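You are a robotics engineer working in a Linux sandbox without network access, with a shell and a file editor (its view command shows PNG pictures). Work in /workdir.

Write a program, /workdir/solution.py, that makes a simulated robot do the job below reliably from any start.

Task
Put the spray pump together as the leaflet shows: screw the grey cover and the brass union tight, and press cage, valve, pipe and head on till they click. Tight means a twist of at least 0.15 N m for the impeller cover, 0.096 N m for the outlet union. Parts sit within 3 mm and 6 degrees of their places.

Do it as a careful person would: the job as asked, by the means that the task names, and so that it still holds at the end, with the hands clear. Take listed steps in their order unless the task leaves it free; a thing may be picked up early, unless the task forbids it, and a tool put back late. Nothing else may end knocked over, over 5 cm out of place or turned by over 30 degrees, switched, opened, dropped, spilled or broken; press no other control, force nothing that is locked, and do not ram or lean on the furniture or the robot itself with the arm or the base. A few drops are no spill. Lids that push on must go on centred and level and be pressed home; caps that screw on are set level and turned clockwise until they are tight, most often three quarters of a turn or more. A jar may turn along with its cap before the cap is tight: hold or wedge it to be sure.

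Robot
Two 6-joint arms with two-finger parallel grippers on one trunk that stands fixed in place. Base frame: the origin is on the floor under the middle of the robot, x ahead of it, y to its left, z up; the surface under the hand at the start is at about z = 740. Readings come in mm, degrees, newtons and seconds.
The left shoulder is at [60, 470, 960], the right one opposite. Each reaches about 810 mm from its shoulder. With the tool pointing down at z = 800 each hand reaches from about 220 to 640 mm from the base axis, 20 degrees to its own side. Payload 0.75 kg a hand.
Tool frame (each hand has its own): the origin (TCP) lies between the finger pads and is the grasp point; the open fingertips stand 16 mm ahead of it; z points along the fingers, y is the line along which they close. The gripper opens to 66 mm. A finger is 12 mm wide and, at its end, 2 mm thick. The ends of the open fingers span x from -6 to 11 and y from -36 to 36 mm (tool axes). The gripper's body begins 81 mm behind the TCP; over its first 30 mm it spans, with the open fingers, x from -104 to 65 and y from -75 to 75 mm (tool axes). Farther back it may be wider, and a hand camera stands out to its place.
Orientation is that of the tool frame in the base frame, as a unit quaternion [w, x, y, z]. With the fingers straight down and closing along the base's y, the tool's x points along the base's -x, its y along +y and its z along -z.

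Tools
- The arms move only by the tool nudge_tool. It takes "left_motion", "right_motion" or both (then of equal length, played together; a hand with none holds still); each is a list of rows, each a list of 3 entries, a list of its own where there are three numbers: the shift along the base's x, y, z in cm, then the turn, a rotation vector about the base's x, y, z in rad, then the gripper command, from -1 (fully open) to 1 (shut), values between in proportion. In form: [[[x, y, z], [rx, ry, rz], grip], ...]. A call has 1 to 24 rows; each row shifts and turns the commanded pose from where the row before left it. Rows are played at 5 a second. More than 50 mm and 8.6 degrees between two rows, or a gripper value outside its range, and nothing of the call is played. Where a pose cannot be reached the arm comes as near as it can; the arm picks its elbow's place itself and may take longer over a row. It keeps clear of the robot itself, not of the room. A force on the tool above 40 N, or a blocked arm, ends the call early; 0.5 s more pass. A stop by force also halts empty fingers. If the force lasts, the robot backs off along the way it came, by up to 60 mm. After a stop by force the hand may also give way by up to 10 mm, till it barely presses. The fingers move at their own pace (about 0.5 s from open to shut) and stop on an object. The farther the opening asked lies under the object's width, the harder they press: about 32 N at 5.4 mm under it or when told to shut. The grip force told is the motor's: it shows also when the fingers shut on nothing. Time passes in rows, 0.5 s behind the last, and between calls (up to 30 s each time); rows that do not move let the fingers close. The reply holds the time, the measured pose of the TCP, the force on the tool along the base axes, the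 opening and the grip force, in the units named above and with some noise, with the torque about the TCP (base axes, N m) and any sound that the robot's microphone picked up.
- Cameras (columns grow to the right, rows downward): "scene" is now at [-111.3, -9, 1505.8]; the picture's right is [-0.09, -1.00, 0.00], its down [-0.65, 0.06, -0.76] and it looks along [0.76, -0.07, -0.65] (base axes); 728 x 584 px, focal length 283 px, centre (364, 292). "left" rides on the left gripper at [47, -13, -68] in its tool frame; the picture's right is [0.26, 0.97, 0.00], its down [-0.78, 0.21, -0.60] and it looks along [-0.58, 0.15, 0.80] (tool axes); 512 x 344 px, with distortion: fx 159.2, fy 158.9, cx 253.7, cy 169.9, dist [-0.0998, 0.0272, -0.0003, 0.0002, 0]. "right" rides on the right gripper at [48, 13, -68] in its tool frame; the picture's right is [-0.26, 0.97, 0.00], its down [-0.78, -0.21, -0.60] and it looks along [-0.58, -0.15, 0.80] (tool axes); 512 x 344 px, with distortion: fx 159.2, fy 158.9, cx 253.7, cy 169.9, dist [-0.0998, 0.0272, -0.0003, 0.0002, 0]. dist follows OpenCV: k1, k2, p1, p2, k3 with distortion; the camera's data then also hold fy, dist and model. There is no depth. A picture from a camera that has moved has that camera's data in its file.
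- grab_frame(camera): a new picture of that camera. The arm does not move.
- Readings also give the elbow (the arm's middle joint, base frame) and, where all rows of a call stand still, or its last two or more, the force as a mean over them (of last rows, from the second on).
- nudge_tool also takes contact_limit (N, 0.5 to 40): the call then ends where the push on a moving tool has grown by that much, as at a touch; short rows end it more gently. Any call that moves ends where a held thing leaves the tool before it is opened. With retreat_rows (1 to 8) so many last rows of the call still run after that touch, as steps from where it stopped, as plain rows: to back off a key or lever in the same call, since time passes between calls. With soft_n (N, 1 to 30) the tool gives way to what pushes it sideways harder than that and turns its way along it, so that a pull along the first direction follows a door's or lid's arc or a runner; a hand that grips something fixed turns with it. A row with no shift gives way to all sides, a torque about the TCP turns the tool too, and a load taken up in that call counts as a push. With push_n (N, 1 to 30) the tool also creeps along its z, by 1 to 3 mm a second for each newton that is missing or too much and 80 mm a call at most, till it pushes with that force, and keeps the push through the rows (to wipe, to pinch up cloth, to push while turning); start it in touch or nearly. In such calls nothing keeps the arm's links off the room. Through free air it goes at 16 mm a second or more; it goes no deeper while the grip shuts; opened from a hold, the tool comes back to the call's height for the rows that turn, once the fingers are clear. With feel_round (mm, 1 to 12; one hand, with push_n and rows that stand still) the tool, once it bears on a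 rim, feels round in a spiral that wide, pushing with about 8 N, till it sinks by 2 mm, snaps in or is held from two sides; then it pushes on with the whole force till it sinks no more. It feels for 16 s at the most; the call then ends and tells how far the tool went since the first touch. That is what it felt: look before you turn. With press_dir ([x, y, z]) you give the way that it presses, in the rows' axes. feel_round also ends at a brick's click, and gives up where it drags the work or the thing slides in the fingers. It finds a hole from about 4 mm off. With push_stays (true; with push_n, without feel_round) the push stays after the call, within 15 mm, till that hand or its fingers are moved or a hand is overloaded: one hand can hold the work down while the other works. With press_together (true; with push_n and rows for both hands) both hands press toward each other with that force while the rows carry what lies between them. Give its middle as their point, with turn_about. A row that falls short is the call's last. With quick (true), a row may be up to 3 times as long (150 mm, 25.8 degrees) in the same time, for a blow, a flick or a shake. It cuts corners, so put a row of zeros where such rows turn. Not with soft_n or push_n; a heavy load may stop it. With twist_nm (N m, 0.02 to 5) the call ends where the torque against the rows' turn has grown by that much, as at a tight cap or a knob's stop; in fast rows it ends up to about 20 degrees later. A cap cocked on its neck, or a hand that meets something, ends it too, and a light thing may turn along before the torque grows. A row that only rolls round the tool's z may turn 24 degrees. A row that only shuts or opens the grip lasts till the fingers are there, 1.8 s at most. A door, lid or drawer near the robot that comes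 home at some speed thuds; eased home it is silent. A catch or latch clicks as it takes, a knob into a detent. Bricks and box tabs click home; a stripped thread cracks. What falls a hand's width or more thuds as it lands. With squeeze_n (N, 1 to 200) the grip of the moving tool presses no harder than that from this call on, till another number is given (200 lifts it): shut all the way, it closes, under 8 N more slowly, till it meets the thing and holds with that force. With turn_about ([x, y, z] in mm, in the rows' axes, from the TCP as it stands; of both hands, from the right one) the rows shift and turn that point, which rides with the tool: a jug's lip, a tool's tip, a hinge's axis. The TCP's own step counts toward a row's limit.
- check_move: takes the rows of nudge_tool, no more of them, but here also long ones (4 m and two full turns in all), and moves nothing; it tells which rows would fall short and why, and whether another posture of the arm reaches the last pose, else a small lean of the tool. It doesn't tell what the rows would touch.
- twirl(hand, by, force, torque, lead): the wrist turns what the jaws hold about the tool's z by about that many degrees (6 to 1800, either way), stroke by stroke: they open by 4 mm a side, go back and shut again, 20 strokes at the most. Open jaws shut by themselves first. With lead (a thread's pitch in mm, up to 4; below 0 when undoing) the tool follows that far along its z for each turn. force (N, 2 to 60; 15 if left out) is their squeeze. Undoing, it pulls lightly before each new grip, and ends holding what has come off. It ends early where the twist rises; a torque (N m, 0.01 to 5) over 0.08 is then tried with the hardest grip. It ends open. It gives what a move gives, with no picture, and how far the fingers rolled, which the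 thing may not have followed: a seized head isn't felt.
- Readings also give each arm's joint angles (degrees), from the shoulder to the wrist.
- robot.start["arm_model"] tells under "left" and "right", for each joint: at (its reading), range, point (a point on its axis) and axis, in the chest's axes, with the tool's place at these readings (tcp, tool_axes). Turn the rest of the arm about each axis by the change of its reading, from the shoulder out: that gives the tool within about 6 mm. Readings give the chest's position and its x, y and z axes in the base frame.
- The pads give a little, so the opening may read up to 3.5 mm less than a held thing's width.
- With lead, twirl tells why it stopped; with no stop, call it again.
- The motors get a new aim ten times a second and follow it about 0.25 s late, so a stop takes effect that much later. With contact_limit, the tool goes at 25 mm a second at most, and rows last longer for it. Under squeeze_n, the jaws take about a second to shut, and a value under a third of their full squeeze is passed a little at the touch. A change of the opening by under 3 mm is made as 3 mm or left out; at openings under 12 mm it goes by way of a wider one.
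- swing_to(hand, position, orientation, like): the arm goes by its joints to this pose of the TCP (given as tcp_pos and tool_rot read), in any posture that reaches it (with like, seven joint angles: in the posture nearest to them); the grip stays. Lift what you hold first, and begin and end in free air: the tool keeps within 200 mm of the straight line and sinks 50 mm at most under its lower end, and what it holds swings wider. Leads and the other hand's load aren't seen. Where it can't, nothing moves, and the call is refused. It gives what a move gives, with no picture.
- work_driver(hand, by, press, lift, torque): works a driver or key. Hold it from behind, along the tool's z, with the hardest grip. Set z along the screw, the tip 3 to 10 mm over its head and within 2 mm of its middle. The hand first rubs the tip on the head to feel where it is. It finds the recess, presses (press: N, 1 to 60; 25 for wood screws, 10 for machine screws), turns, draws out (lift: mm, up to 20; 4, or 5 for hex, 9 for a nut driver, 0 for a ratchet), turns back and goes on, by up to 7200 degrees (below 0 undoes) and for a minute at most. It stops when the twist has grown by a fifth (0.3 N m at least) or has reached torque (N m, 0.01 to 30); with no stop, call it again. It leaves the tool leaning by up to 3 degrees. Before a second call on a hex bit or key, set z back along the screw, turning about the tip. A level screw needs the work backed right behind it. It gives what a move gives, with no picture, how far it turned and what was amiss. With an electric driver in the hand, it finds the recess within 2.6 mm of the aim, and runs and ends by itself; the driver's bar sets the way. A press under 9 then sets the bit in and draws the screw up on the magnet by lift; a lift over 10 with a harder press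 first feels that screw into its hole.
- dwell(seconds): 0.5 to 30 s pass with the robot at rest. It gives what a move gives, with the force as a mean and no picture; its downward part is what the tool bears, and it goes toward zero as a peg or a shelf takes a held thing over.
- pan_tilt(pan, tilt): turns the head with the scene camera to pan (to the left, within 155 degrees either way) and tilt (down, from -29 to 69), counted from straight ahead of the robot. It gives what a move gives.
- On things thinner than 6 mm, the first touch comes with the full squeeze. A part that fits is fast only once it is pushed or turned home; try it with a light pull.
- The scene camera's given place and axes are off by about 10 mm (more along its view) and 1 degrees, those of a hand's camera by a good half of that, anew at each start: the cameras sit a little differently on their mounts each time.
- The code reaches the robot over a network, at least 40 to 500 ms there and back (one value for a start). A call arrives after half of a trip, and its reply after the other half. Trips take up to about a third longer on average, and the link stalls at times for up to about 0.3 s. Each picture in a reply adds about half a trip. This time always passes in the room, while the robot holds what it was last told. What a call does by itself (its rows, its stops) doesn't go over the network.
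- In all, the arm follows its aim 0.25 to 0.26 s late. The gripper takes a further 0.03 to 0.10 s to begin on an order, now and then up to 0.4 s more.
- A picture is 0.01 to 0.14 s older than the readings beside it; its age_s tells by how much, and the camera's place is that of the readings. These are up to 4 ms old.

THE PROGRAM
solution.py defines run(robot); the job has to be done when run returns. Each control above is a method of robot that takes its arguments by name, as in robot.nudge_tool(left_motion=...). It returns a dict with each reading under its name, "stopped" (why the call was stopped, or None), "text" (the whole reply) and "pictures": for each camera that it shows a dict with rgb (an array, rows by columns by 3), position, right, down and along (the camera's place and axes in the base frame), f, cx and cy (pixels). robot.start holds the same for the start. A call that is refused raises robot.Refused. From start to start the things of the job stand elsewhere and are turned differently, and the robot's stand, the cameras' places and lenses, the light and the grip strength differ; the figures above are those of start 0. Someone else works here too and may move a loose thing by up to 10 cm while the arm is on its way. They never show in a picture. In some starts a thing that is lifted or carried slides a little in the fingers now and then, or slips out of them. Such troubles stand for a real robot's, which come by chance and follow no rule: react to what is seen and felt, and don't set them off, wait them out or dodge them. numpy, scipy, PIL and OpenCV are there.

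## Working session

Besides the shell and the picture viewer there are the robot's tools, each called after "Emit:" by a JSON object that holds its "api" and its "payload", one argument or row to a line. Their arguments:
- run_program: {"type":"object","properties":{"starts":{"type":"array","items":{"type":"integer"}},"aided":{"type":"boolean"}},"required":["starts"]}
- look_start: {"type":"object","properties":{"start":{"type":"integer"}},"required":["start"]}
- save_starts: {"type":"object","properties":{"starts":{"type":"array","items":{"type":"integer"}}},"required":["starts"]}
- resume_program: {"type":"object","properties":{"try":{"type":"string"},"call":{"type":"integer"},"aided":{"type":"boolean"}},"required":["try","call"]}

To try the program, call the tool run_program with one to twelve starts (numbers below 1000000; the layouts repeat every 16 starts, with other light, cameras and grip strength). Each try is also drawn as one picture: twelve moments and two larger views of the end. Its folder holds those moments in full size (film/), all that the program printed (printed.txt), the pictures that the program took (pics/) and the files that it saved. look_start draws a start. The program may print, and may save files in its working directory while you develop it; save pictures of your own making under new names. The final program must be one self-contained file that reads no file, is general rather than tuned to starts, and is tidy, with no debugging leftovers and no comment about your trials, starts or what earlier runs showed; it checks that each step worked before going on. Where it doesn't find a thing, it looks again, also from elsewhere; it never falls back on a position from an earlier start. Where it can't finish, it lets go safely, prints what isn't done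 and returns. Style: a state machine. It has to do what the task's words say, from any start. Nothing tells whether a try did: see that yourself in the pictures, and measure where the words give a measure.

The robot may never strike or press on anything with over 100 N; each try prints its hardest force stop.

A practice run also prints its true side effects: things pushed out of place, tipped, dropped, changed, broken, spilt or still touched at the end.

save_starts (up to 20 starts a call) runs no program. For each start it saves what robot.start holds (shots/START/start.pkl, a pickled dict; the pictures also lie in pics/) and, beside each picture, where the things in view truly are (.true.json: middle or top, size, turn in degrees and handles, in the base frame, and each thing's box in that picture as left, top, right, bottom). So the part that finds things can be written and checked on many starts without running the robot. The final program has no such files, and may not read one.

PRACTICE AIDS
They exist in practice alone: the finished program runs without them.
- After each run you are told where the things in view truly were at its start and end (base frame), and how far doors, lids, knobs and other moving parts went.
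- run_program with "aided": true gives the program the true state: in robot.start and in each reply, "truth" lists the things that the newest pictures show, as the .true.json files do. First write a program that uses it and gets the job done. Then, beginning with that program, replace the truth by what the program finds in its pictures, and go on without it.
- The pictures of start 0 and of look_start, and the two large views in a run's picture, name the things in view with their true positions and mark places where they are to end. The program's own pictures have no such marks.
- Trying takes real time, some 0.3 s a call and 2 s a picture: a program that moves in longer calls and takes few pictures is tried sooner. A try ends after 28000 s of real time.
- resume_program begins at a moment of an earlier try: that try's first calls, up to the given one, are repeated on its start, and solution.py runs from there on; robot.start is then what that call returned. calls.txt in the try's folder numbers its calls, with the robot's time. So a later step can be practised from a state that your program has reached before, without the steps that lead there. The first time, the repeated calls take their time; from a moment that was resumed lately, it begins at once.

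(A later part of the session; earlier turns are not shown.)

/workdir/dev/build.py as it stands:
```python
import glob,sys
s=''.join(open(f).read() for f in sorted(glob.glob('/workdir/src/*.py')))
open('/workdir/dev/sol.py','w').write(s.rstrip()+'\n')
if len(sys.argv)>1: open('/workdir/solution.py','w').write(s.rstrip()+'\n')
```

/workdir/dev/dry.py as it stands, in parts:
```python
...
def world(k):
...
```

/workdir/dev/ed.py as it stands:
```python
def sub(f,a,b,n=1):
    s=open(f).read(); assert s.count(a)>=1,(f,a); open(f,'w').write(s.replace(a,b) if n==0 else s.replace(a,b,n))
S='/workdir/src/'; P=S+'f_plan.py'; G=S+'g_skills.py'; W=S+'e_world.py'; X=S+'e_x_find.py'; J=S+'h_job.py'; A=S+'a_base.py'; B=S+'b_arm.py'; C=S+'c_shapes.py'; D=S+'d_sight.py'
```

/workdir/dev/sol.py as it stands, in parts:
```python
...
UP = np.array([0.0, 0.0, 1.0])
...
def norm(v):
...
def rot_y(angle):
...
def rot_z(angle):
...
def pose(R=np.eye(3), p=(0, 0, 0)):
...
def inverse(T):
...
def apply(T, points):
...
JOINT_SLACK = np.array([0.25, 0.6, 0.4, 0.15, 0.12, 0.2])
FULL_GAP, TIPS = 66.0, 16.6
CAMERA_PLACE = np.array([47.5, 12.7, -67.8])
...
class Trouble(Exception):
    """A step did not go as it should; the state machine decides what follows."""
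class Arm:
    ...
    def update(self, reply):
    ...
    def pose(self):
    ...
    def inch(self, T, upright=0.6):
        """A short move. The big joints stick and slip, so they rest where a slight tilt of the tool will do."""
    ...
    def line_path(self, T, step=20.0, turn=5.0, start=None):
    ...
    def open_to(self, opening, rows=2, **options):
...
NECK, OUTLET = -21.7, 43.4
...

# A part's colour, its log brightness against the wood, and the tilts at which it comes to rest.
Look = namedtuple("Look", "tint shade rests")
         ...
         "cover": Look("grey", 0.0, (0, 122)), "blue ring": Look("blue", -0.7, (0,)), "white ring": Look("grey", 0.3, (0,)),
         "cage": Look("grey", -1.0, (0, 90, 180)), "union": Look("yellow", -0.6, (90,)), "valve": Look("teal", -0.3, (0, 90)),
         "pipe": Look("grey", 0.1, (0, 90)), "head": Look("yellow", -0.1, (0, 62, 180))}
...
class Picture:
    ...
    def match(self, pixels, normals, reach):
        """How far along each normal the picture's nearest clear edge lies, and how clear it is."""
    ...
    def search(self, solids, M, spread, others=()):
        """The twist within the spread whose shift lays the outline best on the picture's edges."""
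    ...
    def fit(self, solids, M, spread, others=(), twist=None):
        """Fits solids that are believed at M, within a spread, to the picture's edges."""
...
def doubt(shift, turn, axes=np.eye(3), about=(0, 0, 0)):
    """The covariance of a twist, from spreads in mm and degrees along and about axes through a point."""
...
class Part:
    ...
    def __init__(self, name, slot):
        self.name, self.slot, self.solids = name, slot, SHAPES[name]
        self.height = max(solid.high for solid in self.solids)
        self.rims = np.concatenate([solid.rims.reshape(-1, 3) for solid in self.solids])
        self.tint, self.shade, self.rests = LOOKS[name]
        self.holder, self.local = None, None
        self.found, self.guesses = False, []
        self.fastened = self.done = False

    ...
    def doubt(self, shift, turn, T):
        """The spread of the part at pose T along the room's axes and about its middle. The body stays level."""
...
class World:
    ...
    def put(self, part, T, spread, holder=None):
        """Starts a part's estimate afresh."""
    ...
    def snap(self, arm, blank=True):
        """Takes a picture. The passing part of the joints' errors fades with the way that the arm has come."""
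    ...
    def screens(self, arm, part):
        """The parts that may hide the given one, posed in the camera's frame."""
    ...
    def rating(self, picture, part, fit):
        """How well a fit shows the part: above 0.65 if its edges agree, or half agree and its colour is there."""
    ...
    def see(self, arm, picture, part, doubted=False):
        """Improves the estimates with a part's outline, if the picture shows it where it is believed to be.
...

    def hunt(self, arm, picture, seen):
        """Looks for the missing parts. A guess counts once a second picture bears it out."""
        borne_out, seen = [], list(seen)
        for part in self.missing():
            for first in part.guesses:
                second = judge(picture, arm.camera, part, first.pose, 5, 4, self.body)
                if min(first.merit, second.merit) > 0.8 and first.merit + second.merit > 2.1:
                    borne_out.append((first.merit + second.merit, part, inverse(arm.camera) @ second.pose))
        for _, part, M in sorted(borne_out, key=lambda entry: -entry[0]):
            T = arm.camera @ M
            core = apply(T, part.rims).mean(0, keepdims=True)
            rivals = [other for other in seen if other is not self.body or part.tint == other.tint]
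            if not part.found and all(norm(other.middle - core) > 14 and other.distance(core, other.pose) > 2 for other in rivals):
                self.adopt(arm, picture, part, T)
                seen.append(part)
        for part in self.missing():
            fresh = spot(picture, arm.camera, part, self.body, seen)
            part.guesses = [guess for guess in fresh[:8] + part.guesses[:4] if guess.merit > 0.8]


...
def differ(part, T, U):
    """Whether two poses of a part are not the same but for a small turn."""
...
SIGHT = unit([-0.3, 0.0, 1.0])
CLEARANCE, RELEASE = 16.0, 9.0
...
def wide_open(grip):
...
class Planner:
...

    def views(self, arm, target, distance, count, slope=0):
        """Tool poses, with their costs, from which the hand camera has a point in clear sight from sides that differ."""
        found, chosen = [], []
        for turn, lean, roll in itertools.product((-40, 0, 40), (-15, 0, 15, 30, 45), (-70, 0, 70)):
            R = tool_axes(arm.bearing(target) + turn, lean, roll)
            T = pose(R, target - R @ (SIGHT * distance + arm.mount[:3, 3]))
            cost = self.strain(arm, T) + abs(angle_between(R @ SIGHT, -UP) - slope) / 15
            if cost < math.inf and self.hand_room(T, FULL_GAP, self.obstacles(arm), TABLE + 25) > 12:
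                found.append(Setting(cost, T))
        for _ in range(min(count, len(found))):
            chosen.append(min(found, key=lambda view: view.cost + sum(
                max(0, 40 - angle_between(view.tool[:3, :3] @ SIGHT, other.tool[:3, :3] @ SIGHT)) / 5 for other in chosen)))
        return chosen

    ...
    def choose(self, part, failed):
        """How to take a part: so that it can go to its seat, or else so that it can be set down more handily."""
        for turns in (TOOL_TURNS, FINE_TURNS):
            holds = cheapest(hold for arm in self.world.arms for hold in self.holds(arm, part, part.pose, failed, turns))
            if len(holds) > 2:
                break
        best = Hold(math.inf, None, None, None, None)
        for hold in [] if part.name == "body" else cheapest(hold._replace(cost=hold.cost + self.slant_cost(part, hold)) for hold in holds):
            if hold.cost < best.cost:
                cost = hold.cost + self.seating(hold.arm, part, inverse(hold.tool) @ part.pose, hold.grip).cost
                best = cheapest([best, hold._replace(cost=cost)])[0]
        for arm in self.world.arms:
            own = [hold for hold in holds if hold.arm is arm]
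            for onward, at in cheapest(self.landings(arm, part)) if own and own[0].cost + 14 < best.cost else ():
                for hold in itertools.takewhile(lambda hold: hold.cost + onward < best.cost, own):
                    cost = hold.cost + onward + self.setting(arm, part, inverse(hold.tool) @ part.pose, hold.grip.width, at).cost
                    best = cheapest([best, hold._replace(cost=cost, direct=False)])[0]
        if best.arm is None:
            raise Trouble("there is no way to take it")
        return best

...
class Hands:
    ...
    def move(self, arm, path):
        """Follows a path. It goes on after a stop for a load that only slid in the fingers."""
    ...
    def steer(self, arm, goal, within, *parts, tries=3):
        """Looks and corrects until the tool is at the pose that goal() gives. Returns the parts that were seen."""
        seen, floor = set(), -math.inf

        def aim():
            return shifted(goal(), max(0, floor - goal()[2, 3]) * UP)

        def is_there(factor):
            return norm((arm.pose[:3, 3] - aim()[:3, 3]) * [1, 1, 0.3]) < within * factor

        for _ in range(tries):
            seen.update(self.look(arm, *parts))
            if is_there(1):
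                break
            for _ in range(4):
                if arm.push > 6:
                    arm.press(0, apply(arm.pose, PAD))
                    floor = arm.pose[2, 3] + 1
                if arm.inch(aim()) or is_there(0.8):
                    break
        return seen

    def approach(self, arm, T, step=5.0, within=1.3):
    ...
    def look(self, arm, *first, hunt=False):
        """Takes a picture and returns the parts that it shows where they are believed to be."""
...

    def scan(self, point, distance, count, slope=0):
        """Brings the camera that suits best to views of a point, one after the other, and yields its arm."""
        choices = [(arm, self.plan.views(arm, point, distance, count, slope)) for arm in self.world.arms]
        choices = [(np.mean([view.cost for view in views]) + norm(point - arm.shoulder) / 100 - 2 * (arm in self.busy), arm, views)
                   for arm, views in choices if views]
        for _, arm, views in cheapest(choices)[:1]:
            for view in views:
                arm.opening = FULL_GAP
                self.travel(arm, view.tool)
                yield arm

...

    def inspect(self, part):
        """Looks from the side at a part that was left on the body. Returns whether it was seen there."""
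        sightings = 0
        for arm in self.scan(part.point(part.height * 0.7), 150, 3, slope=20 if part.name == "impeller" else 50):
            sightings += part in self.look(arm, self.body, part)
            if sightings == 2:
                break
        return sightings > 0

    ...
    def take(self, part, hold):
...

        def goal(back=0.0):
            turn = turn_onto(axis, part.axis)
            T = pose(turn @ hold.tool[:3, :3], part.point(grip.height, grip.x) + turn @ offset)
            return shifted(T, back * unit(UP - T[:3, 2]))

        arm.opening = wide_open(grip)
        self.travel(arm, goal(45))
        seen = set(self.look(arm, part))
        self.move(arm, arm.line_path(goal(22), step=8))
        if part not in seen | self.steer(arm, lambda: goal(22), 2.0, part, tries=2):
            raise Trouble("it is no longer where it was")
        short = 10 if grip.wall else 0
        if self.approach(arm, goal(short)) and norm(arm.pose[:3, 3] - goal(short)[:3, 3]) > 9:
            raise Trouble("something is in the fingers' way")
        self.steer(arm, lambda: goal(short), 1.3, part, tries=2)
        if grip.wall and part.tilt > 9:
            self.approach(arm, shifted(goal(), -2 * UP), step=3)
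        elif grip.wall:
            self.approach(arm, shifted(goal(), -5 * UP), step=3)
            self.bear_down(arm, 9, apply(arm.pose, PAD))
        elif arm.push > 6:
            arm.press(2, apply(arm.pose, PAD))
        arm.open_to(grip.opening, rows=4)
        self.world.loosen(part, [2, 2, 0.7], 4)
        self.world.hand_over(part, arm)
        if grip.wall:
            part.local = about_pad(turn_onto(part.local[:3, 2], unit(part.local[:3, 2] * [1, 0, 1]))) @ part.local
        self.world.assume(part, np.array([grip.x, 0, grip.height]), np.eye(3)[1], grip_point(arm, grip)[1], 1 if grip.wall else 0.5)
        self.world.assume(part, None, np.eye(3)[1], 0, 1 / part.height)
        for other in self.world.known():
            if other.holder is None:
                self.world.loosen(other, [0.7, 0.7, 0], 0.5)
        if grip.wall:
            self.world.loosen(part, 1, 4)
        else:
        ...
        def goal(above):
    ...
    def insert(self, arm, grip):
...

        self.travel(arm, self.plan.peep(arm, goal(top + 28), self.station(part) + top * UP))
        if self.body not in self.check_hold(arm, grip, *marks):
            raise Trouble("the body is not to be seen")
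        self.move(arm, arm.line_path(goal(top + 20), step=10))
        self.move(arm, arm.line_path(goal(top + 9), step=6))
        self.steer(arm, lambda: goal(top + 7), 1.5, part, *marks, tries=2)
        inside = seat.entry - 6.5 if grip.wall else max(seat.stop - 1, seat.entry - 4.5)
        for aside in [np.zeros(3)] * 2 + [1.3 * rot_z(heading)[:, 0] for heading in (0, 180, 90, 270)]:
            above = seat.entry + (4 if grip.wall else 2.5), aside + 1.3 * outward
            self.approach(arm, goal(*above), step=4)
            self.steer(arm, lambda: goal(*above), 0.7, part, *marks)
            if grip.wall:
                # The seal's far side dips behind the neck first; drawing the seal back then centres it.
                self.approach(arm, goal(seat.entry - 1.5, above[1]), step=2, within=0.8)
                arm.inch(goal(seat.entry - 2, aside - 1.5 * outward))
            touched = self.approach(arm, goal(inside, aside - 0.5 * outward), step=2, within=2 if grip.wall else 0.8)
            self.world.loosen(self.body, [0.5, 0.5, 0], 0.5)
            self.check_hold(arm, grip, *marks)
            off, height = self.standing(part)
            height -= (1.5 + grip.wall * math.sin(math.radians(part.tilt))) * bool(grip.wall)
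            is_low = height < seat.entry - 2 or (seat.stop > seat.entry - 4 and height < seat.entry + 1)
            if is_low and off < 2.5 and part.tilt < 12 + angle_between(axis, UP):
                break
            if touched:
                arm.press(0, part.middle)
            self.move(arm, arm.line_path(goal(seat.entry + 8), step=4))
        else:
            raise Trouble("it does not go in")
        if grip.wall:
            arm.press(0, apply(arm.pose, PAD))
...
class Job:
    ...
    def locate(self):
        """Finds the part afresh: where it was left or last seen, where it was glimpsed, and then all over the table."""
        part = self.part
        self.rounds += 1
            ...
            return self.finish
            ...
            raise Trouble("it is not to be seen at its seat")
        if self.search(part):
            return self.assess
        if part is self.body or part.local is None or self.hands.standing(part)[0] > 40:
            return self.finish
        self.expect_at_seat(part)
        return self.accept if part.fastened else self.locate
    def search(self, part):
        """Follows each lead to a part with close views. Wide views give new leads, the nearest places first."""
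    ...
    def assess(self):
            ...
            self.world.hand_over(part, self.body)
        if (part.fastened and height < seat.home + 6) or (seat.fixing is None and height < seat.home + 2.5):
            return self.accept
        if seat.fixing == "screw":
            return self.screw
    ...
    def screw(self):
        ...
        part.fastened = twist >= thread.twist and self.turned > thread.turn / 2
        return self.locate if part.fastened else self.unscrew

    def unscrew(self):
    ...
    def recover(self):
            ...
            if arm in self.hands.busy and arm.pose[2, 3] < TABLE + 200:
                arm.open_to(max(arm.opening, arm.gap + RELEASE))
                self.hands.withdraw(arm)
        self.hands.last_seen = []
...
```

```bash
cd /workdir; cat > dev/ins.py <<'E'
import re,glob,sys,numpy as np
from collections import defaultdict
D=defaultdict(list)
for pat in sys.argv[1:]:
  for f in sorted(glob.glob('/workdir/runs/%s_start*/log.txt'%pat)):
    part=None; last=None; n=0
    for l in open(f):
        m=re.match(r'\[(\d+)\] ([A-Z_]+) ([a-z ]+?) (t=|est)',l)
        if m and m[2]=='INSERT': part=m[3]; last=None; n=0
        h=re.search(r'held gap.*? est\[([^\]]*)\]/(\d+) true\[([^\]]*)\]/(\d+)',l)
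        if h and part: last=(np.array(h[1].split(),float),np.array(h[3].split(),float)); n+=1
        if part and last is not None and ((m and m[2] in('ACCEPT','PUSH','SCREW','FETCH')) or 'TROUBLE' in l):
            D[part].append('%.1f/%.1f%s%s'%(np.hypot(*last[0][:2]),np.hypot(*last[1][:2]),'*'*(n-2),'' if m and m[2] in('ACCEPT','SCREW') else '!'+(m[2][0] if m else 'T'))); part=None
for k,v in D.items(): print(k,' '.join(sorted(v)))
E
python3 dev/ins.py 050 053; grep -h -B3 "SCREW\|ACCEPT" runs/05[03]*/log.txt | grep -c x; for d in runs/053_start*; do awk -v d=$(basename $d) '/^\[[0-9]+\] [A-Z_]+ /&&$2!="TROUBLE"{p=$3} /took gap/&&p=="seal"{printf "%s %s; ", substr(d,10), $4}' $d/log.txt; done; echo; grep -h -A1 "hold .*" runs/05[03]*/log.txt | grep -c unseen;  grep -A3 "  hold " runs/05[03]*/log.txt | grep "unseen" | cut -c1-90
```

```text
impeller 0.1/1.2 0.3/0.6 0.4/0.4 0.4/0.6 0.4/1.0 0.5/0.1 0.5/0.5* 0.5/1.4 0.6/0.4 0.6/0.8 0.7/0.7 0.7/1.1 0.7/1.6* 0.8/0.4 0.8/0.5 0.8/0.5!P 0.8/0.6 0.8/0.7 1.1/1.1 1.1/1.4 1.2/0.4 1.3/0.4 1.4/0.6 1.4/0.7 3.5/0.8****!T
seal 0.2/0.6 0.3/0.4 0.3/0.6 0.3/0.7 0.4/0.4 0.4/0.5!P 0.4/0.6 0.4/0.7!P 0.4/1.5 0.4/1.8 0.5/0.9 0.5/1.4 0.5/1.4!F 0.6/0.5 0.6/0.6 0.7/0.6!P 0.7/1.0 0.9/1.4!P 1.0/0.6 1.0/1.4 1.3/0.4 1.4/2.5*****!T 1.5/1.8*****!T 1.7/1.7 1.9/1.7*****!T 11.1/6.6!T 2.1/1.6*****!T 2.3/1.8*****!T 2.3/2.1*****!T 3.3/2.7*****!T 9.4/10.0!T
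cover 0.0/0.1 0.1/0.6 0.2/0.6 0.3/0.4 0.4/0.5 0.4/0.7 0.5/0.2 0.5/0.5 0.5/0.8 0.5/0.8 0.5/1.1 0.6/0.4 0.6/0.9 0.7/0.7 0.8/0.4 0.8/0.6 0.8/0.6 0.8/0.7 0.8/1.1 0.8/1.1 1.0/0.6 1.3/2.4!T
blue ring 0.1/0.3 0.3/1.2 0.3/3.8!T 0.4/1.0 0.5/0.6 0.6/0.7 0.6/2.1 0.6/3.2* 0.9/1.1 1.0/0.4* 1.0/0.8 1.0/3.4 1.2/1.6 1.3/0.5* 1.3/0.6 1.3/0.9 1.4/0.5 1.4/2.9 1.7/0.9 1.8/0.9 2.0/2.5**
white ring 0.2/0.4 0.4/0.4 0.4/3.4 0.5/0.5 0.5/2.1 0.7/0.6 0.7/0.8* 0.7/1.7 0.8/2.6 0.9/1.3 1.0/1.8 1.1/1.3 1.1/2.3 1.3/1.5 1.3/2.6 1.7/1.3 1.8/4.9 1.9/2.1 2.1/1.3 2.3/2.6
cage 0.2/0.6 0.4/0.9 0.6/0.4 0.6/0.5 0.6/0.9 0.6/1.1 0.6/1.6 0.6/1.6 0.7/1.0 0.8/1.1 0.8/1.3 1.1/0.5 1.1/1.3 1.3/1.1 1.4/2.5 1.5/1.5 1.8/2.5 2.0/1.6 2.1/1.4 2.5/2.2
union 0.2/0.3 0.2/0.4 0.3/0.9 0.3/1.3 0.3/1.3 0.3/5.9 0.4/0.7 0.5/0.3 0.5/0.4 0.5/0.5 0.6/0.5 0.7/1.3 0.7/1.3 0.9/1.2 0.9/2.1!F 1.0/0.7 1.2/0.9 1.3/0.9 1.3/0.9 1.4/1.0 1.4/1.6 1.6/0.3 2.4/4.1!T
valve 0.2/0.0 0.2/0.8 0.2/1.6 0.5/1.7 0.6/1.3 0.7/1.2 0.7/1.4 0.7/2.5 0.8/0.7 0.8/0.8 0.8/1.2 0.8/2.2 0.9/0.6 0.9/2.1 1.1/2.8 1.3/0.6 1.4/0.7 1.6/2.7 1.9/2.1
pipe 0.1/1.2 0.4/1.7 0.5/1.6 0.6/0.2 0.6/1.3 0.8/1.0 0.9/1.6 1.1/0.9 1.2/0.6** 1.2/1.5 1.3/2.0 1.4/0.8 1.4/2.4 1.5/0.8 1.5/1.1 1.5/2.7 1.6/1.3* 1.7/2.1**** 1.8/2.8
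head 0.1/0.4 0.3/1.0 0.5/2.5 0.8/0.9 0.9/2.9 1.1/0.9 1.1/3.3 1.2/1.3 1.2/2.1 1.3/1.4 1.7/1.6 1.7/2.2 1.8/2.1!P 1.9/0.0 1.9/0.9 2.5/1.8 2.6/0.6!P 2.8/2.2
72
33 3.7; 33 15.4; 33 9.2; 39 3.9; 40 4.2; 45 4.5; 48 4.0; 49 4.0; 49 4.0; 51 4.8; 54 4.1; 58 4.0; 61 4.6; 62 4.4; 63 3.9; 
5
runs/050_start36/log.txt-[428]   unseen white ring whit 0.15/78/1.6
runs/050_start36/log.txt-[430]   unseen white ring whit 0.15/80/1.6
runs/050_start38/log.txt-[241]   unseen cover cove 0.09/95/0.7
runs/050_start38/log.txt-[243]   unseen cover cove 0.07/92/0.5
runs/050_start40/log.txt-[175]   unseen seal seal 0.27/56/1.6
runs/050_start43/log.txt-[393]   unseen blue ring blue 0.24/22/1.1
runs/050_start45/log.txt-[362]   unseen seal seal 0.28/59/2.4
runs/050_start45/log.txt-[364]   unseen seal seal 0.29/50/2.1
runs/053_start45/log.txt-[680]   unseen union unio 0.06/68/0.3
runs/053_start45/log.txt-[682]   unseen union unio 0.02/64/1.0
runs/053_start58/log.txt-[356]   unseen blue ring blue 0.04/71/0.5
runs/053_start58/log.txt-[358]   unseen blue ring blue 0.05/71/0.2
runs/053_start62/log.txt-[570]   unseen union unio 0.52/28/0.9
runs/053_start62/log.txt-[572]   unseen union unio 0.34/24/0.7
```

```bash
cd /workdir/dev; grep -l -i "crack" ../runs/05[03]*/log.txt; cp -r ../src ../src_053; python3 - <<'E'
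from ed import *
# take
sub(G,'''        seen = set(self.look(arm, part))
        self.move(arm, arm.line_path(goal(22), step=8))
        if part not in seen | self.steer(arm, lambda: goal(22), 2.0, part, tries=2):
            raise Trouble("it is no longer where it was")
''','''        if part not in self.look(arm, part):
            self.move(arm, arm.line_path(goal(36), step=8))
            if part not in self.look(arm, part):
                raise Trouble("it is no longer where it was")
        self.move(arm, arm.line_path(goal(22), step=8))
        self.steer(arm, lambda: goal(22), 2.0, part, tries=2)
''')
sub(G,'''        arm.open_to(grip.opening, rows=4)
''','''        arm.open_to(grip.opening, rows=4)
        if arm.gap > grip.width + 4 and part is not self.body:
            arm.open_to(wide_open(grip), rows=3)
            raise Trouble("the fingers close on something wider")
''')
sub(G,'''        """Looks and corrects until the tool is at the pose that goal() gives. Returns the parts that were seen."""
        seen, floor = set(), -math.inf
''','''        """Looks and corrects until the tool is at the pose that goal() gives."""
        floor = -math.inf
''')
sub(G,'            seen.update(self.look(arm, *parts))\n','            self.look(arm, *parts)\n')
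sub(G,'''                if arm.inch(aim()) or is_there(0.8):
                    break
        return seen
''','''                if arm.inch(aim()) or is_there(0.8):
                    break
''')
# insertion tolerance
sub(G,'''        for aside in [np.zeros(3)] * 2 + [1.3 * rot_z(heading)[:, 0] for heading in (0, 180, 90, 270)]:
''','''        for count, aside in enumerate([np.zeros(3)] * 2 + [1.3 * rot_z(heading)[:, 0] for heading in (0, 180, 90, 270)]):
''')
sub(G,'if is_low and off < 2.5 and','if is_low and off < (1.6 if count == 0 and touched and seat.x == OUTLET else 2.5) and')
# union ends
sub(P,'def views(self, arm, target, distance, count, slope=0):\n        """Tool poses, with their costs, from which the hand camera has a point in clear sight from sides that differ."""',
 'def views(self, arm, target, distance, count, slope=0, across=(0, 0, 0)):\n        """Tool poses, with their costs, from which the hand camera has a point in clear sight from sides that differ.\n\n        Views are preferred that slope so far from the vertical, and that look across the given direction.\n        """')
sub(P,'- slope) / 15\n','- slope) / 15 + 40 * (R @ SIGHT @ across) ** 2\n')
sub(G,'def scan(self, point, distance, count, slope=0):','def scan(self, point, distance, count, **wishes):')
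sub(G,'self.plan.views(arm, point, distance, count, slope))','self.plan.views(arm, point, distance, count, **wishes))')
sub(G,'''    def inspect(self, part):''','''    def tell_ends(self, part):
        """Looks at the union from the side, where its short threaded end differs from the other."""
        odds = 0.0
        for arm in self.scan(part.middle, 135, 3, across=part.axis):
            odds += self.world.weigh_ends(arm, part)
            if odds < -0.1:
                self.world.turn_round(part)
                odds = -odds
            if odds > 0.3:
                break

    def inspect(self, part):''')
sub(W,'''    def hunt(self, arm, picture, seen):''','''    def weigh_ends(self, arm, part):
        """Takes a picture and tells how much better the union fits as it is believed to lie than the other way round."""
        picture, M = self.snap(arm), inverse(arm.camera) @ part.pose
        fits = [picture.fit(part.solids, N, part.doubt(3.5, 7, arm.camera @ N), self.screens(arm, part)) for N in (M, M @ END_FOR_END)]
        self.see(arm, picture, part, doubted=True)
        return self.rating(picture, part, fits[0]) - self.rating(picture, part, fits[1])

    def turn_round(self, part):
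        self.put(part, part.pose @ END_FOR_END, part.doubt(5, 6, part.pose @ END_FOR_END), part.holder)

    def is_possible(self, part, T):
        """Whether a part may be at a pose: within an arm's reach, which the leaflet's pictures are not, and not ruled out."""
        middle = apply(T, UP * part.height / 2)
        return (min(norm((middle - arm.shoulder)[:2]) for arm in self.arms) < REACH
                and sum(norm(middle - place) < 25 for place in part.dead_ends) < 3)

    def hunt(self, arm, picture, seen):''')
sub(W,'if guess.merit > 0.8]','if guess.merit > 0.8 and self.is_possible(part, guess.pose)]')
sub(W,'part.guesses = [guess for guess in fresh[:8] + part.guesses[:4] if guess.merit > 0.8 and self.is_possible(part, guess.pose)]',
      'part.guesses = [guess for guess in fresh if guess.merit > 0.8 and self.is_possible(part, guess.pose)][:8] + part.guesses[:4]')
sub(W,'self.found, self.guesses = False, []\n        self.fastened','self.found, self.guesses, self.dead_ends = False, [], []\n        self.fastened')
sub(B,'FULL_GAP, TIPS = 66.0, 16.6','FULL_GAP, TIPS, REACH = 66.0, 16.6, 735.0')
sub(C,'''# A part's colour''','''# Turns the union about the middle of its collar.
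END_FOR_END = pose(rot_y(180), [0, 0, 30.3])

# A part's colour''')
sub(C,'Look("yellow", -0.6, (90,))','Look("yellow", -0.6, (90, 0, 180))')
sub(P,'''        if best.arm is None:
''','''        if best.arm is None:
            part.dead_ends.append(part.middle)
''')
sub(J,'''        if self.search(part):
            return self.assess
''','''        if self.search(part):
            if part.name == "union":
                self.hands.tell_ends(part)
            return self.assess
''')
sub(J,'''        if (part.fastened and height < seat.home + 6) or (seat.fixing is None and height < seat.home + 2.5):
            return self.accept
''','''        leeway = 6 if part.fastened or self.pushes else 4.5 if seat.on == "body" else 2.5
        if (part.fastened or seat.fixing is None) and height < seat.home + leeway:
            return self.accept
''')
sub(J,'''        return self.locate if part.fastened else self.unscrew
''','''        if part.name == "union" and twist < thread.twist / 2:
            print("union: its thread does not take, so it is the wrong way round")
            self.world.turn_round(part)
            return self.fetch
        return self.locate if part.fastened else self.unscrew
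''')
sub(J,'''        for arm in self.world.arms:
            if part.holder is arm:
''','''        for arm in self.world.arms:
            is_shut = part.holder is arm or arm.opening == 0
            if part.holder is arm:
''')
sub(J,'''                arm.open_to(max(arm.opening, arm.gap + RELEASE))
''','''                if is_shut:
                    arm.open_to(max(arm.opening, arm.gap + RELEASE))
''')
E
python3 build.py; python3 -m pyflakes sol.py 2>/dev/null; grep -n "steer(" sol.py | wc -l; grep -n "twist = self.tighten\|return turned, twist" sol.py
```

```text
7
1776:                    twist = self.tighten(arm, part, thread.twist)
1789:        return turned, twist
```

```bash
cd /workdir; wc -l src/*.py; cat solution.py
```

```text
    99 src/a_base.py
   226 src/b_arm.py
   159 src/c_shapes.py
   224 src/d_sight.py
   286 src/e_world.py
    98 src/e_x_find.py
   300 src/f_plan.py
   406 src/g_skills.py
   235 src/h_job.py
  2033 total
import sys; sys.path.insert(0,'/workdir/dev')
import harness
def run(robot): harness.run(robot)
```

```bash
cd /workdir; python3 dev/build.py; cd dev; timeout 550 python3 dry.py "range(2)" 2>&1 | tail -30
```

```text
0 12s body R-20/14>5 | impe L20/9 | seal L0/3 | cove L0/0 | blue L-30/11 | whit L20/4 | cage L10/3 | unio R80/28>t90,h90 R-50/16 | valv R100/40>t90,h-30 R60/17>t12,h-60 R0/0 | pipe R20/3 | head R10/1
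1 9s body R30/14>5 | impe L20/7 | seal L0/3 | cove L0/0 | blue L40/25 | whit L-30/8 | cage L20/3 | unio R-110/30>t90,h-60 R-50/17 | valv R70/25>t12,h-60 R0/0 | pipe R20/3 | head R0/0
```

```bash
cd /workdir; cat src/a_base.py src/b_arm.py
```

```text
"""Assembles the spray pump as its leaflet shows, with two arms and their hand cameras.

Lengths are in mm and angles in degrees unless said otherwise. A pose is a 4 x 4 matrix.
"""
import functools
import itertools
import math
import re
from collections import namedtuple

import cv2
import numpy as np
from scipy.spatial.transform import Rotation

TABLE, BOARD, BOSS, DECK = 740.0, 749.0, 761.0, 791.0
WORK_AREA = np.array([[185.0, -580.0], [765.0, 480.0]])
UP = np.array([0.0, 0.0, 1.0])


# ------------------------------------------------------------------ geometry

def unit(v):
    v = np.asarray(v, float)
    return v / (np.linalg.norm(v, axis=-1, keepdims=True) + 1e-12)


def norm(v):
    return float(np.linalg.norm(v))


def rot_y(angle):
    c, s = math.cos(math.radians(angle)), math.sin(math.radians(angle))
    return np.array([[c, 0, s], [0, 1, 0], [-s, 0, c]])


def rot_z(angle):
    c, s = math.cos(math.radians(angle)), math.sin(math.radians(angle))
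    return np.array([[c, -s, 0], [s, c, 0], [0, 0, 1]])


def from_rotvec(v):
    return cv2.Rodrigues(np.array(v, float))[0]


def to_rotvec(R):
    return Rotation.from_matrix(R).as_rotvec()


def pose(R=np.eye(3), p=(0, 0, 0)):
    T = np.eye(4)
    T[:3, :3], T[:3, 3] = R, p
    return T


def inverse(T):
    return pose(T[:3, :3].T, -T[:3, :3].T @ T[:3, 3])


def apply(T, points):
    return np.asarray(points, float) @ T[:3, :3].T + T[:3, 3]


def shifted(T, by):
    return pose(T[:3, :3], T[:3, 3] + by)


def from_twist(x):
    """The pose of a shift (mm) and a rotation vector (rad)."""
    return pose(from_rotvec(x[3:]), x[:3])


def to_twist(T):
    return np.r_[T[:3, 3], to_rotvec(T[:3, :3])]


def angle_between(a, b):
    return math.degrees(math.acos(np.clip(unit(a) @ unit(b), -1, 1)))


def heading_of(v):
    return math.degrees(math.atan2(v[1], v[0]))


def wrap(angle):
    return (angle + 180) % 360 - 180


def turn_onto(a, b):
    """The least rotation that takes direction a to direction b."""
    axis = np.cross(a, b)
    if norm(axis) < 1e-9:
        axis = np.cross(a, [0.6, 0.8, 0.1])
    return from_rotvec(unit(axis) * math.radians(angle_between(a, b)))


def tool_axes(heading, lean=0.0, roll=0.0):
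    """Fingers down, leaning towards the heading; without roll the hand camera is behind them."""
    return rot_z(heading) @ rot_y(180 - lean) @ rot_z(roll)


# ------------------------------------------------------------------ arms

UPPER_ARM, FOREARM, HAND, ELBOW_CRANK = 305.9, 300.0, 199.7, 11.31
JOINT_LOW = np.array([-170, -60, 20, -165, 8, -170.0])
JOINT_HIGH = np.array([170, 70.5, 165, 165, 122, 170.0])
JOINT_STIFFNESS = np.array([2.6, 5.0, 2.8, 1.0, 0.9, 1.0])
JOINT_SLACK = np.array([0.25, 0.6, 0.4, 0.15, 0.12, 0.2])
FULL_GAP, TIPS, REACH = 66.0, 16.6, 735.0
CAMERA_PLACE = np.array([47.5, 12.7, -67.8])
CAMERA_AXES = np.array([[-0.256, 0.9667, 0.0], [-0.7754, -0.205, -0.5972], [-0.5773, -0.153, 0.802]]).T


class Trouble(Exception):
    """A step did not go as it should; the state machine decides what follows."""


class Arm:
    """One arm. Its joints read a little wrong (offset) and trail their aim by friction (slack)."""

    def __init__(self, robot, side, readings):
        self.robot, self.side, self.readings = robot, side, readings
        self.sign = 1 if side == "right" else -1
        self.shoulder = np.array(robot.start["arm_model"][side]["point"][1]) + robot.start["chest position"]
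        mirror = np.diag([1, self.sign, 1])
        axes = Rotation.from_matrix(mirror @ CAMERA_AXES @ np.diag([self.sign, 1, 1])).as_matrix()
        self.told_mount = pose(axes, mirror @ CAMERA_PLACE)
        self.mount = self.told_mount.copy()
        self.offset = np.zeros(6)
        self.way, self.clicked = np.ones(6), False
        self.update(readings)
        self.command, self.droop = self.q_read, np.zeros(6)
        self.opening = FULL_GAP

    # kinematics

    def chain(self, q):
        """The elbow's place, the forearm's frame at the wrist and the tool's pose."""
        base = rot_z(q[0])
        elbow = self.shoulder + (base @ rot_y(q[1] + ELBOW_CRANK))[:, 2] * UPPER_ARM
        fore = base @ rot_y(q[1] + q[2])
        wrist = elbow + fore[:, 2] * FOREARM
        R = fore @ rot_z(q[3]) @ rot_y(q[4]) @ rot_z(q[5])
        return elbow, pose(fore, wrist), pose(R, wrist + R[:, 2] * HAND)

    def forward(self, q):
        return self.chain(q)[2]

    def solve(self, T):
        """The joint angles for a tool pose, or None beyond the arm's length."""
        w = T[:3, 3] - T[:3, 2] * HAND - self.shoulder
        d = norm(w)
        if not 60 < d < UPPER_ARM + FOREARM - 0.01:
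            return None
        bend = math.degrees(math.acos((d * d - UPPER_ARM ** 2 - FOREARM ** 2) / (2 * UPPER_ARM * FOREARM)))
        rise = math.degrees(math.acos(w[2] / d) - math.acos((d * d + UPPER_ARM ** 2 - FOREARM ** 2) / (2 * d * UPPER_ARM)))
        M = (rot_z(heading_of(w)) @ rot_y(rise + bend)).T @ T[:3, :3]
        return np.array([heading_of(w), rise - ELBOW_CRANK, bend + ELBOW_CRANK, heading_of(M[:, 2]),
                         angle_between(M[:, 2], UP), heading_of([-M[2, 0], M[2, 1]])])

    def joints_for(self, T, margin=0.0):
        """The joint angles for a tool pose if they lie within the joints' ranges, else None."""
        q = self.solve(T)
        if q is not None and (JOINT_LOW + margin <= q - self.offset).all() and (q - self.offset <= JOINT_HIGH - margin).all():
            return q
        return None

    def jacobian(self, q):
        """Tool shift (m) and turn (rad) for each radian of each joint, in the base frame."""
        T = self.forward(q)
        columns = []
        for step in np.eye(6) * 0.01:
            U = self.forward(q + step)
            columns.append(np.r_[(U[:3, 3] - T[:3, 3]) / 1000, to_rotvec(U[:3, :3] @ T[:3, :3].T)])
        return np.array(columns).T / math.radians(0.01)

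    def bearing(self, p):
        return heading_of(np.asarray(p)[:2] - self.shoulder[:2])

    # readings

    def read(self, name):
        return self.readings[f"{self.side}_{name}"]

    def listen(self, reply):
        self.clicked |= re.search(r"heard:.*(snap|click)", reply["text"]) is not None

    def update(self, reply):
        self.readings.update(reply)
        self.listen(reply)
        w, x, y, z = self.read("tool_rot")
        self.q_read = np.delete(self.read("joint angles"), 2) * [self.sign, 1, 1, self.sign, 1, self.sign]
        self.note(pose(Rotation.from_quat([x, y, z, w]).as_matrix(), self.read("tcp_pos")))

    def note(self, T):
        """A tool pose that was read tells the joints more finely than their own readings do."""
        q = self.solve(T)
        if q is not None and np.abs(q - self.q_read).max() < 5:
            self.q_read = q

    @property
    def q(self):
        return self.q_read + self.offset

    @property
    def pose(self):
        return self.forward(self.q)

    @property
    def camera(self):
        return self.pose @ self.mount

    @property
    def lead(self):
        return self.command - self.droop - self.q_read

    @lead.setter
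    def lead(self, lead):
        self.droop = self.command - self.q_read - lead

    @property
    def gap(self):
        return self.read("finger_gap")

    @property
    def push(self):
        return self.read("wrist_force")[2]

    # motion

    def play(self, aims, **options):
        """Sends joint aims as rows and returns why they were stopped, if they were."""
        for first in range(0, len(aims), 24):
            commands = [self.command] + [q - self.offset + self.droop for q in aims[first:first + 24]]
            poses = [self.forward(q) for q in commands]
            grip = 1 - 2 * self.opening / FULL_GAP
            rows = [[((b[:3, 3] - a[:3, 3]) / 10).tolist(), to_rotvec(b[:3, :3] @ a[:3, :3].T).tolist(), grip]
                    for a, b in zip(poses, poses[1:])]
            reply = self.robot.nudge_tool(**{f"{self.side}_motion": rows}, **options)
            self.update(reply)
            self.command = commands[-1]
            if reply["stopped"] or "out of reach" in reply["text"]:
                self.relax()
                return reply["stopped"] or "out of reach"
        return None

    def relax(self):
        """Makes the measured pose the commanded one, so that the command is known again."""
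        self.command, self.droop = self.q_read, np.zeros(6)
        T = self.forward(self.command)
        x, y, z, w = Rotation.from_matrix(T[:3, :3]).as_quat()
        self.update(self.robot.swing_to(hand=self.side, position=T[:3, 3].tolist(), orientation=[w, x, y, z],
                                      like=self.read("joint angles")))

    def follow(self, path, rest=1, **options):
        """Goes through joint angles in free air, each aimed ahead by the slack that friction leaves."""
        if np.abs(self.lead).max() > 3:
            self.relax()
        reached, lead = self.q, self.lead
        way, travel, aims = np.zeros(6), np.zeros(6), []
        for q in path:
            step = np.where(np.abs(q - reached) > 0.15, q - reached, 0)
            travel = np.where(step * way < 0, 0, travel) + np.abs(step)
            way = np.where(step != 0, np.sign(step), way)
            reached = reached + step
            lead = np.where(step != 0, way * JOINT_SLACK, lead)
            aims.append(q + lead)
        stopped = self.play(aims + aims[-1:] * rest, **options)
        self.way = np.where(way == 0, self.way, way)
        if not stopped:
            self.lead = np.where(travel > 1, way * JOINT_SLACK, np.clip(self.lead, -JOINT_SLACK - 0.3, JOINT_SLACK + 0.3))
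        return stopped

    def inch(self, T, upright=0.6):
        """A short move. The big joints stick and slip, so they rest where a slight tilt of the tool will do."""
        start, here, lead = self.q, self.pose, self.lead
        weights = np.array([3, 3, upright, 1.5, 1.5, 1.5])
        A = self.jacobian(start) * (weights * np.repeat([math.radians(1000), 1], 3))[:, None]
        b = np.r_[T[:3, 3] - here[:3, 3], np.degrees(to_rotvec(T[:3, :3] @ here[:3, :3].T))] * weights
        choices = []
        for big in ([], [0], [1], [2], [0, 1], [0, 2], [1, 2], [0, 1, 2]):
            change, used = np.zeros(6), big + [3, 4, 5]
            change[used] = np.linalg.solve(A[:, used].T @ A[:, used] + 0.2 * np.eye(len(used)), A[:, used].T @ b)
            turned = change * self.way < 0
            cost = norm(A @ change - b) ** 2 + sum((1, 1, 2)[j] + (1, 8, 4)[j] * turned[j] for j in big)
            choices.append((cost, change, turned))
        _, change, turned = min(choices, key=lambda choice: choice[0])
        self.way = np.where(turned, -self.way, self.way)
        backlash = np.minimum(np.abs(change[3:]), 0.2)
        lead = np.where(turned, np.r_[self.way[:3] * JOINT_SLACK[:3] * 0.7, lead[3:] + self.way[3:] * backlash], lead)
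        rows = max(1, math.ceil(norm(T[:3, 3] - here[:3, 3]) / 2))
        return self.play([start + lead + 0.85 * change * min(1, (k + 1) / rows) for k in range(rows + 1)])

    def line_path(self, T, step=20.0, turn=5.0, start=None):
        start = self.pose if start is None else start
        shift, spin = T[:3, 3] - start[:3, 3], to_rotvec(T[:3, :3] @ start[:3, :3].T)
        n = max(1, math.ceil(norm(shift) / step), math.ceil(math.degrees(norm(spin)) / turn))
        path = [self.joints_for(pose(from_rotvec(spin * t) @ start[:3, :3], start[:3, 3] + shift * t), margin=-4)
                for t in np.arange(1, n + 1) / n]
        if any(q is None for q in path):
            raise Trouble("a pose is out of reach")
        return path

    def joint_path(self, q, start=None, step=30.0, turn=6.0):
        start = self.q if start is None else start
        probes = [self.forward(start + (q - start) * t) for t in np.linspace(0, 1, 9)]
        moves = np.array([to_twist(inverse(a) @ b) for a, b in zip(probes, probes[1:])])
        rows = max(np.linalg.norm(moves[:, :3], axis=1).max() / step, np.degrees(np.linalg.norm(moves[:, 3:], axis=1).max()) / turn)
        n = max(1, math.ceil(8 * rows))
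        return [start + (q - start) * t for t in np.arange(1, n + 1) / n]

    def open_to(self, opening, rows=2, **options):
        self.opening = min(max(opening, 0.0), FULL_GAP)
        return self.play([self.q + self.lead] * rows, **options)

    def roll(self, by, step=22.0, rest=1, **options):
        rows = max(1, math.ceil(abs(by) / step))
        return self.play([self.q + self.lead + [0, 0, 0, 0, 0, by * min(1, (k + 1) / rows)] for k in range(rows + rest)], **options)

    def press(self, force, at, rows=2):
        """Moves the joints' aims until their torques have a point that rides with the tool bear down with this force."""
        wanted = np.r_[force * UP, np.cross(at - self.pose[:3, 3], force * UP) / 1000]
        missing = self.jacobian(self.q).T @ (np.r_[self.read("wrist_force"), self.read("moment")] - wanted)
        change = missing / JOINT_STIFFNESS * [1, 1, 1, 1, 1, 0]
        self.way = np.where(np.abs(change) > 0.2, np.sign(change), self.way)
        return self.play([self.q + self.lead + change * min(1, (k + 1) / rows) for k in range(rows + 2)])
```

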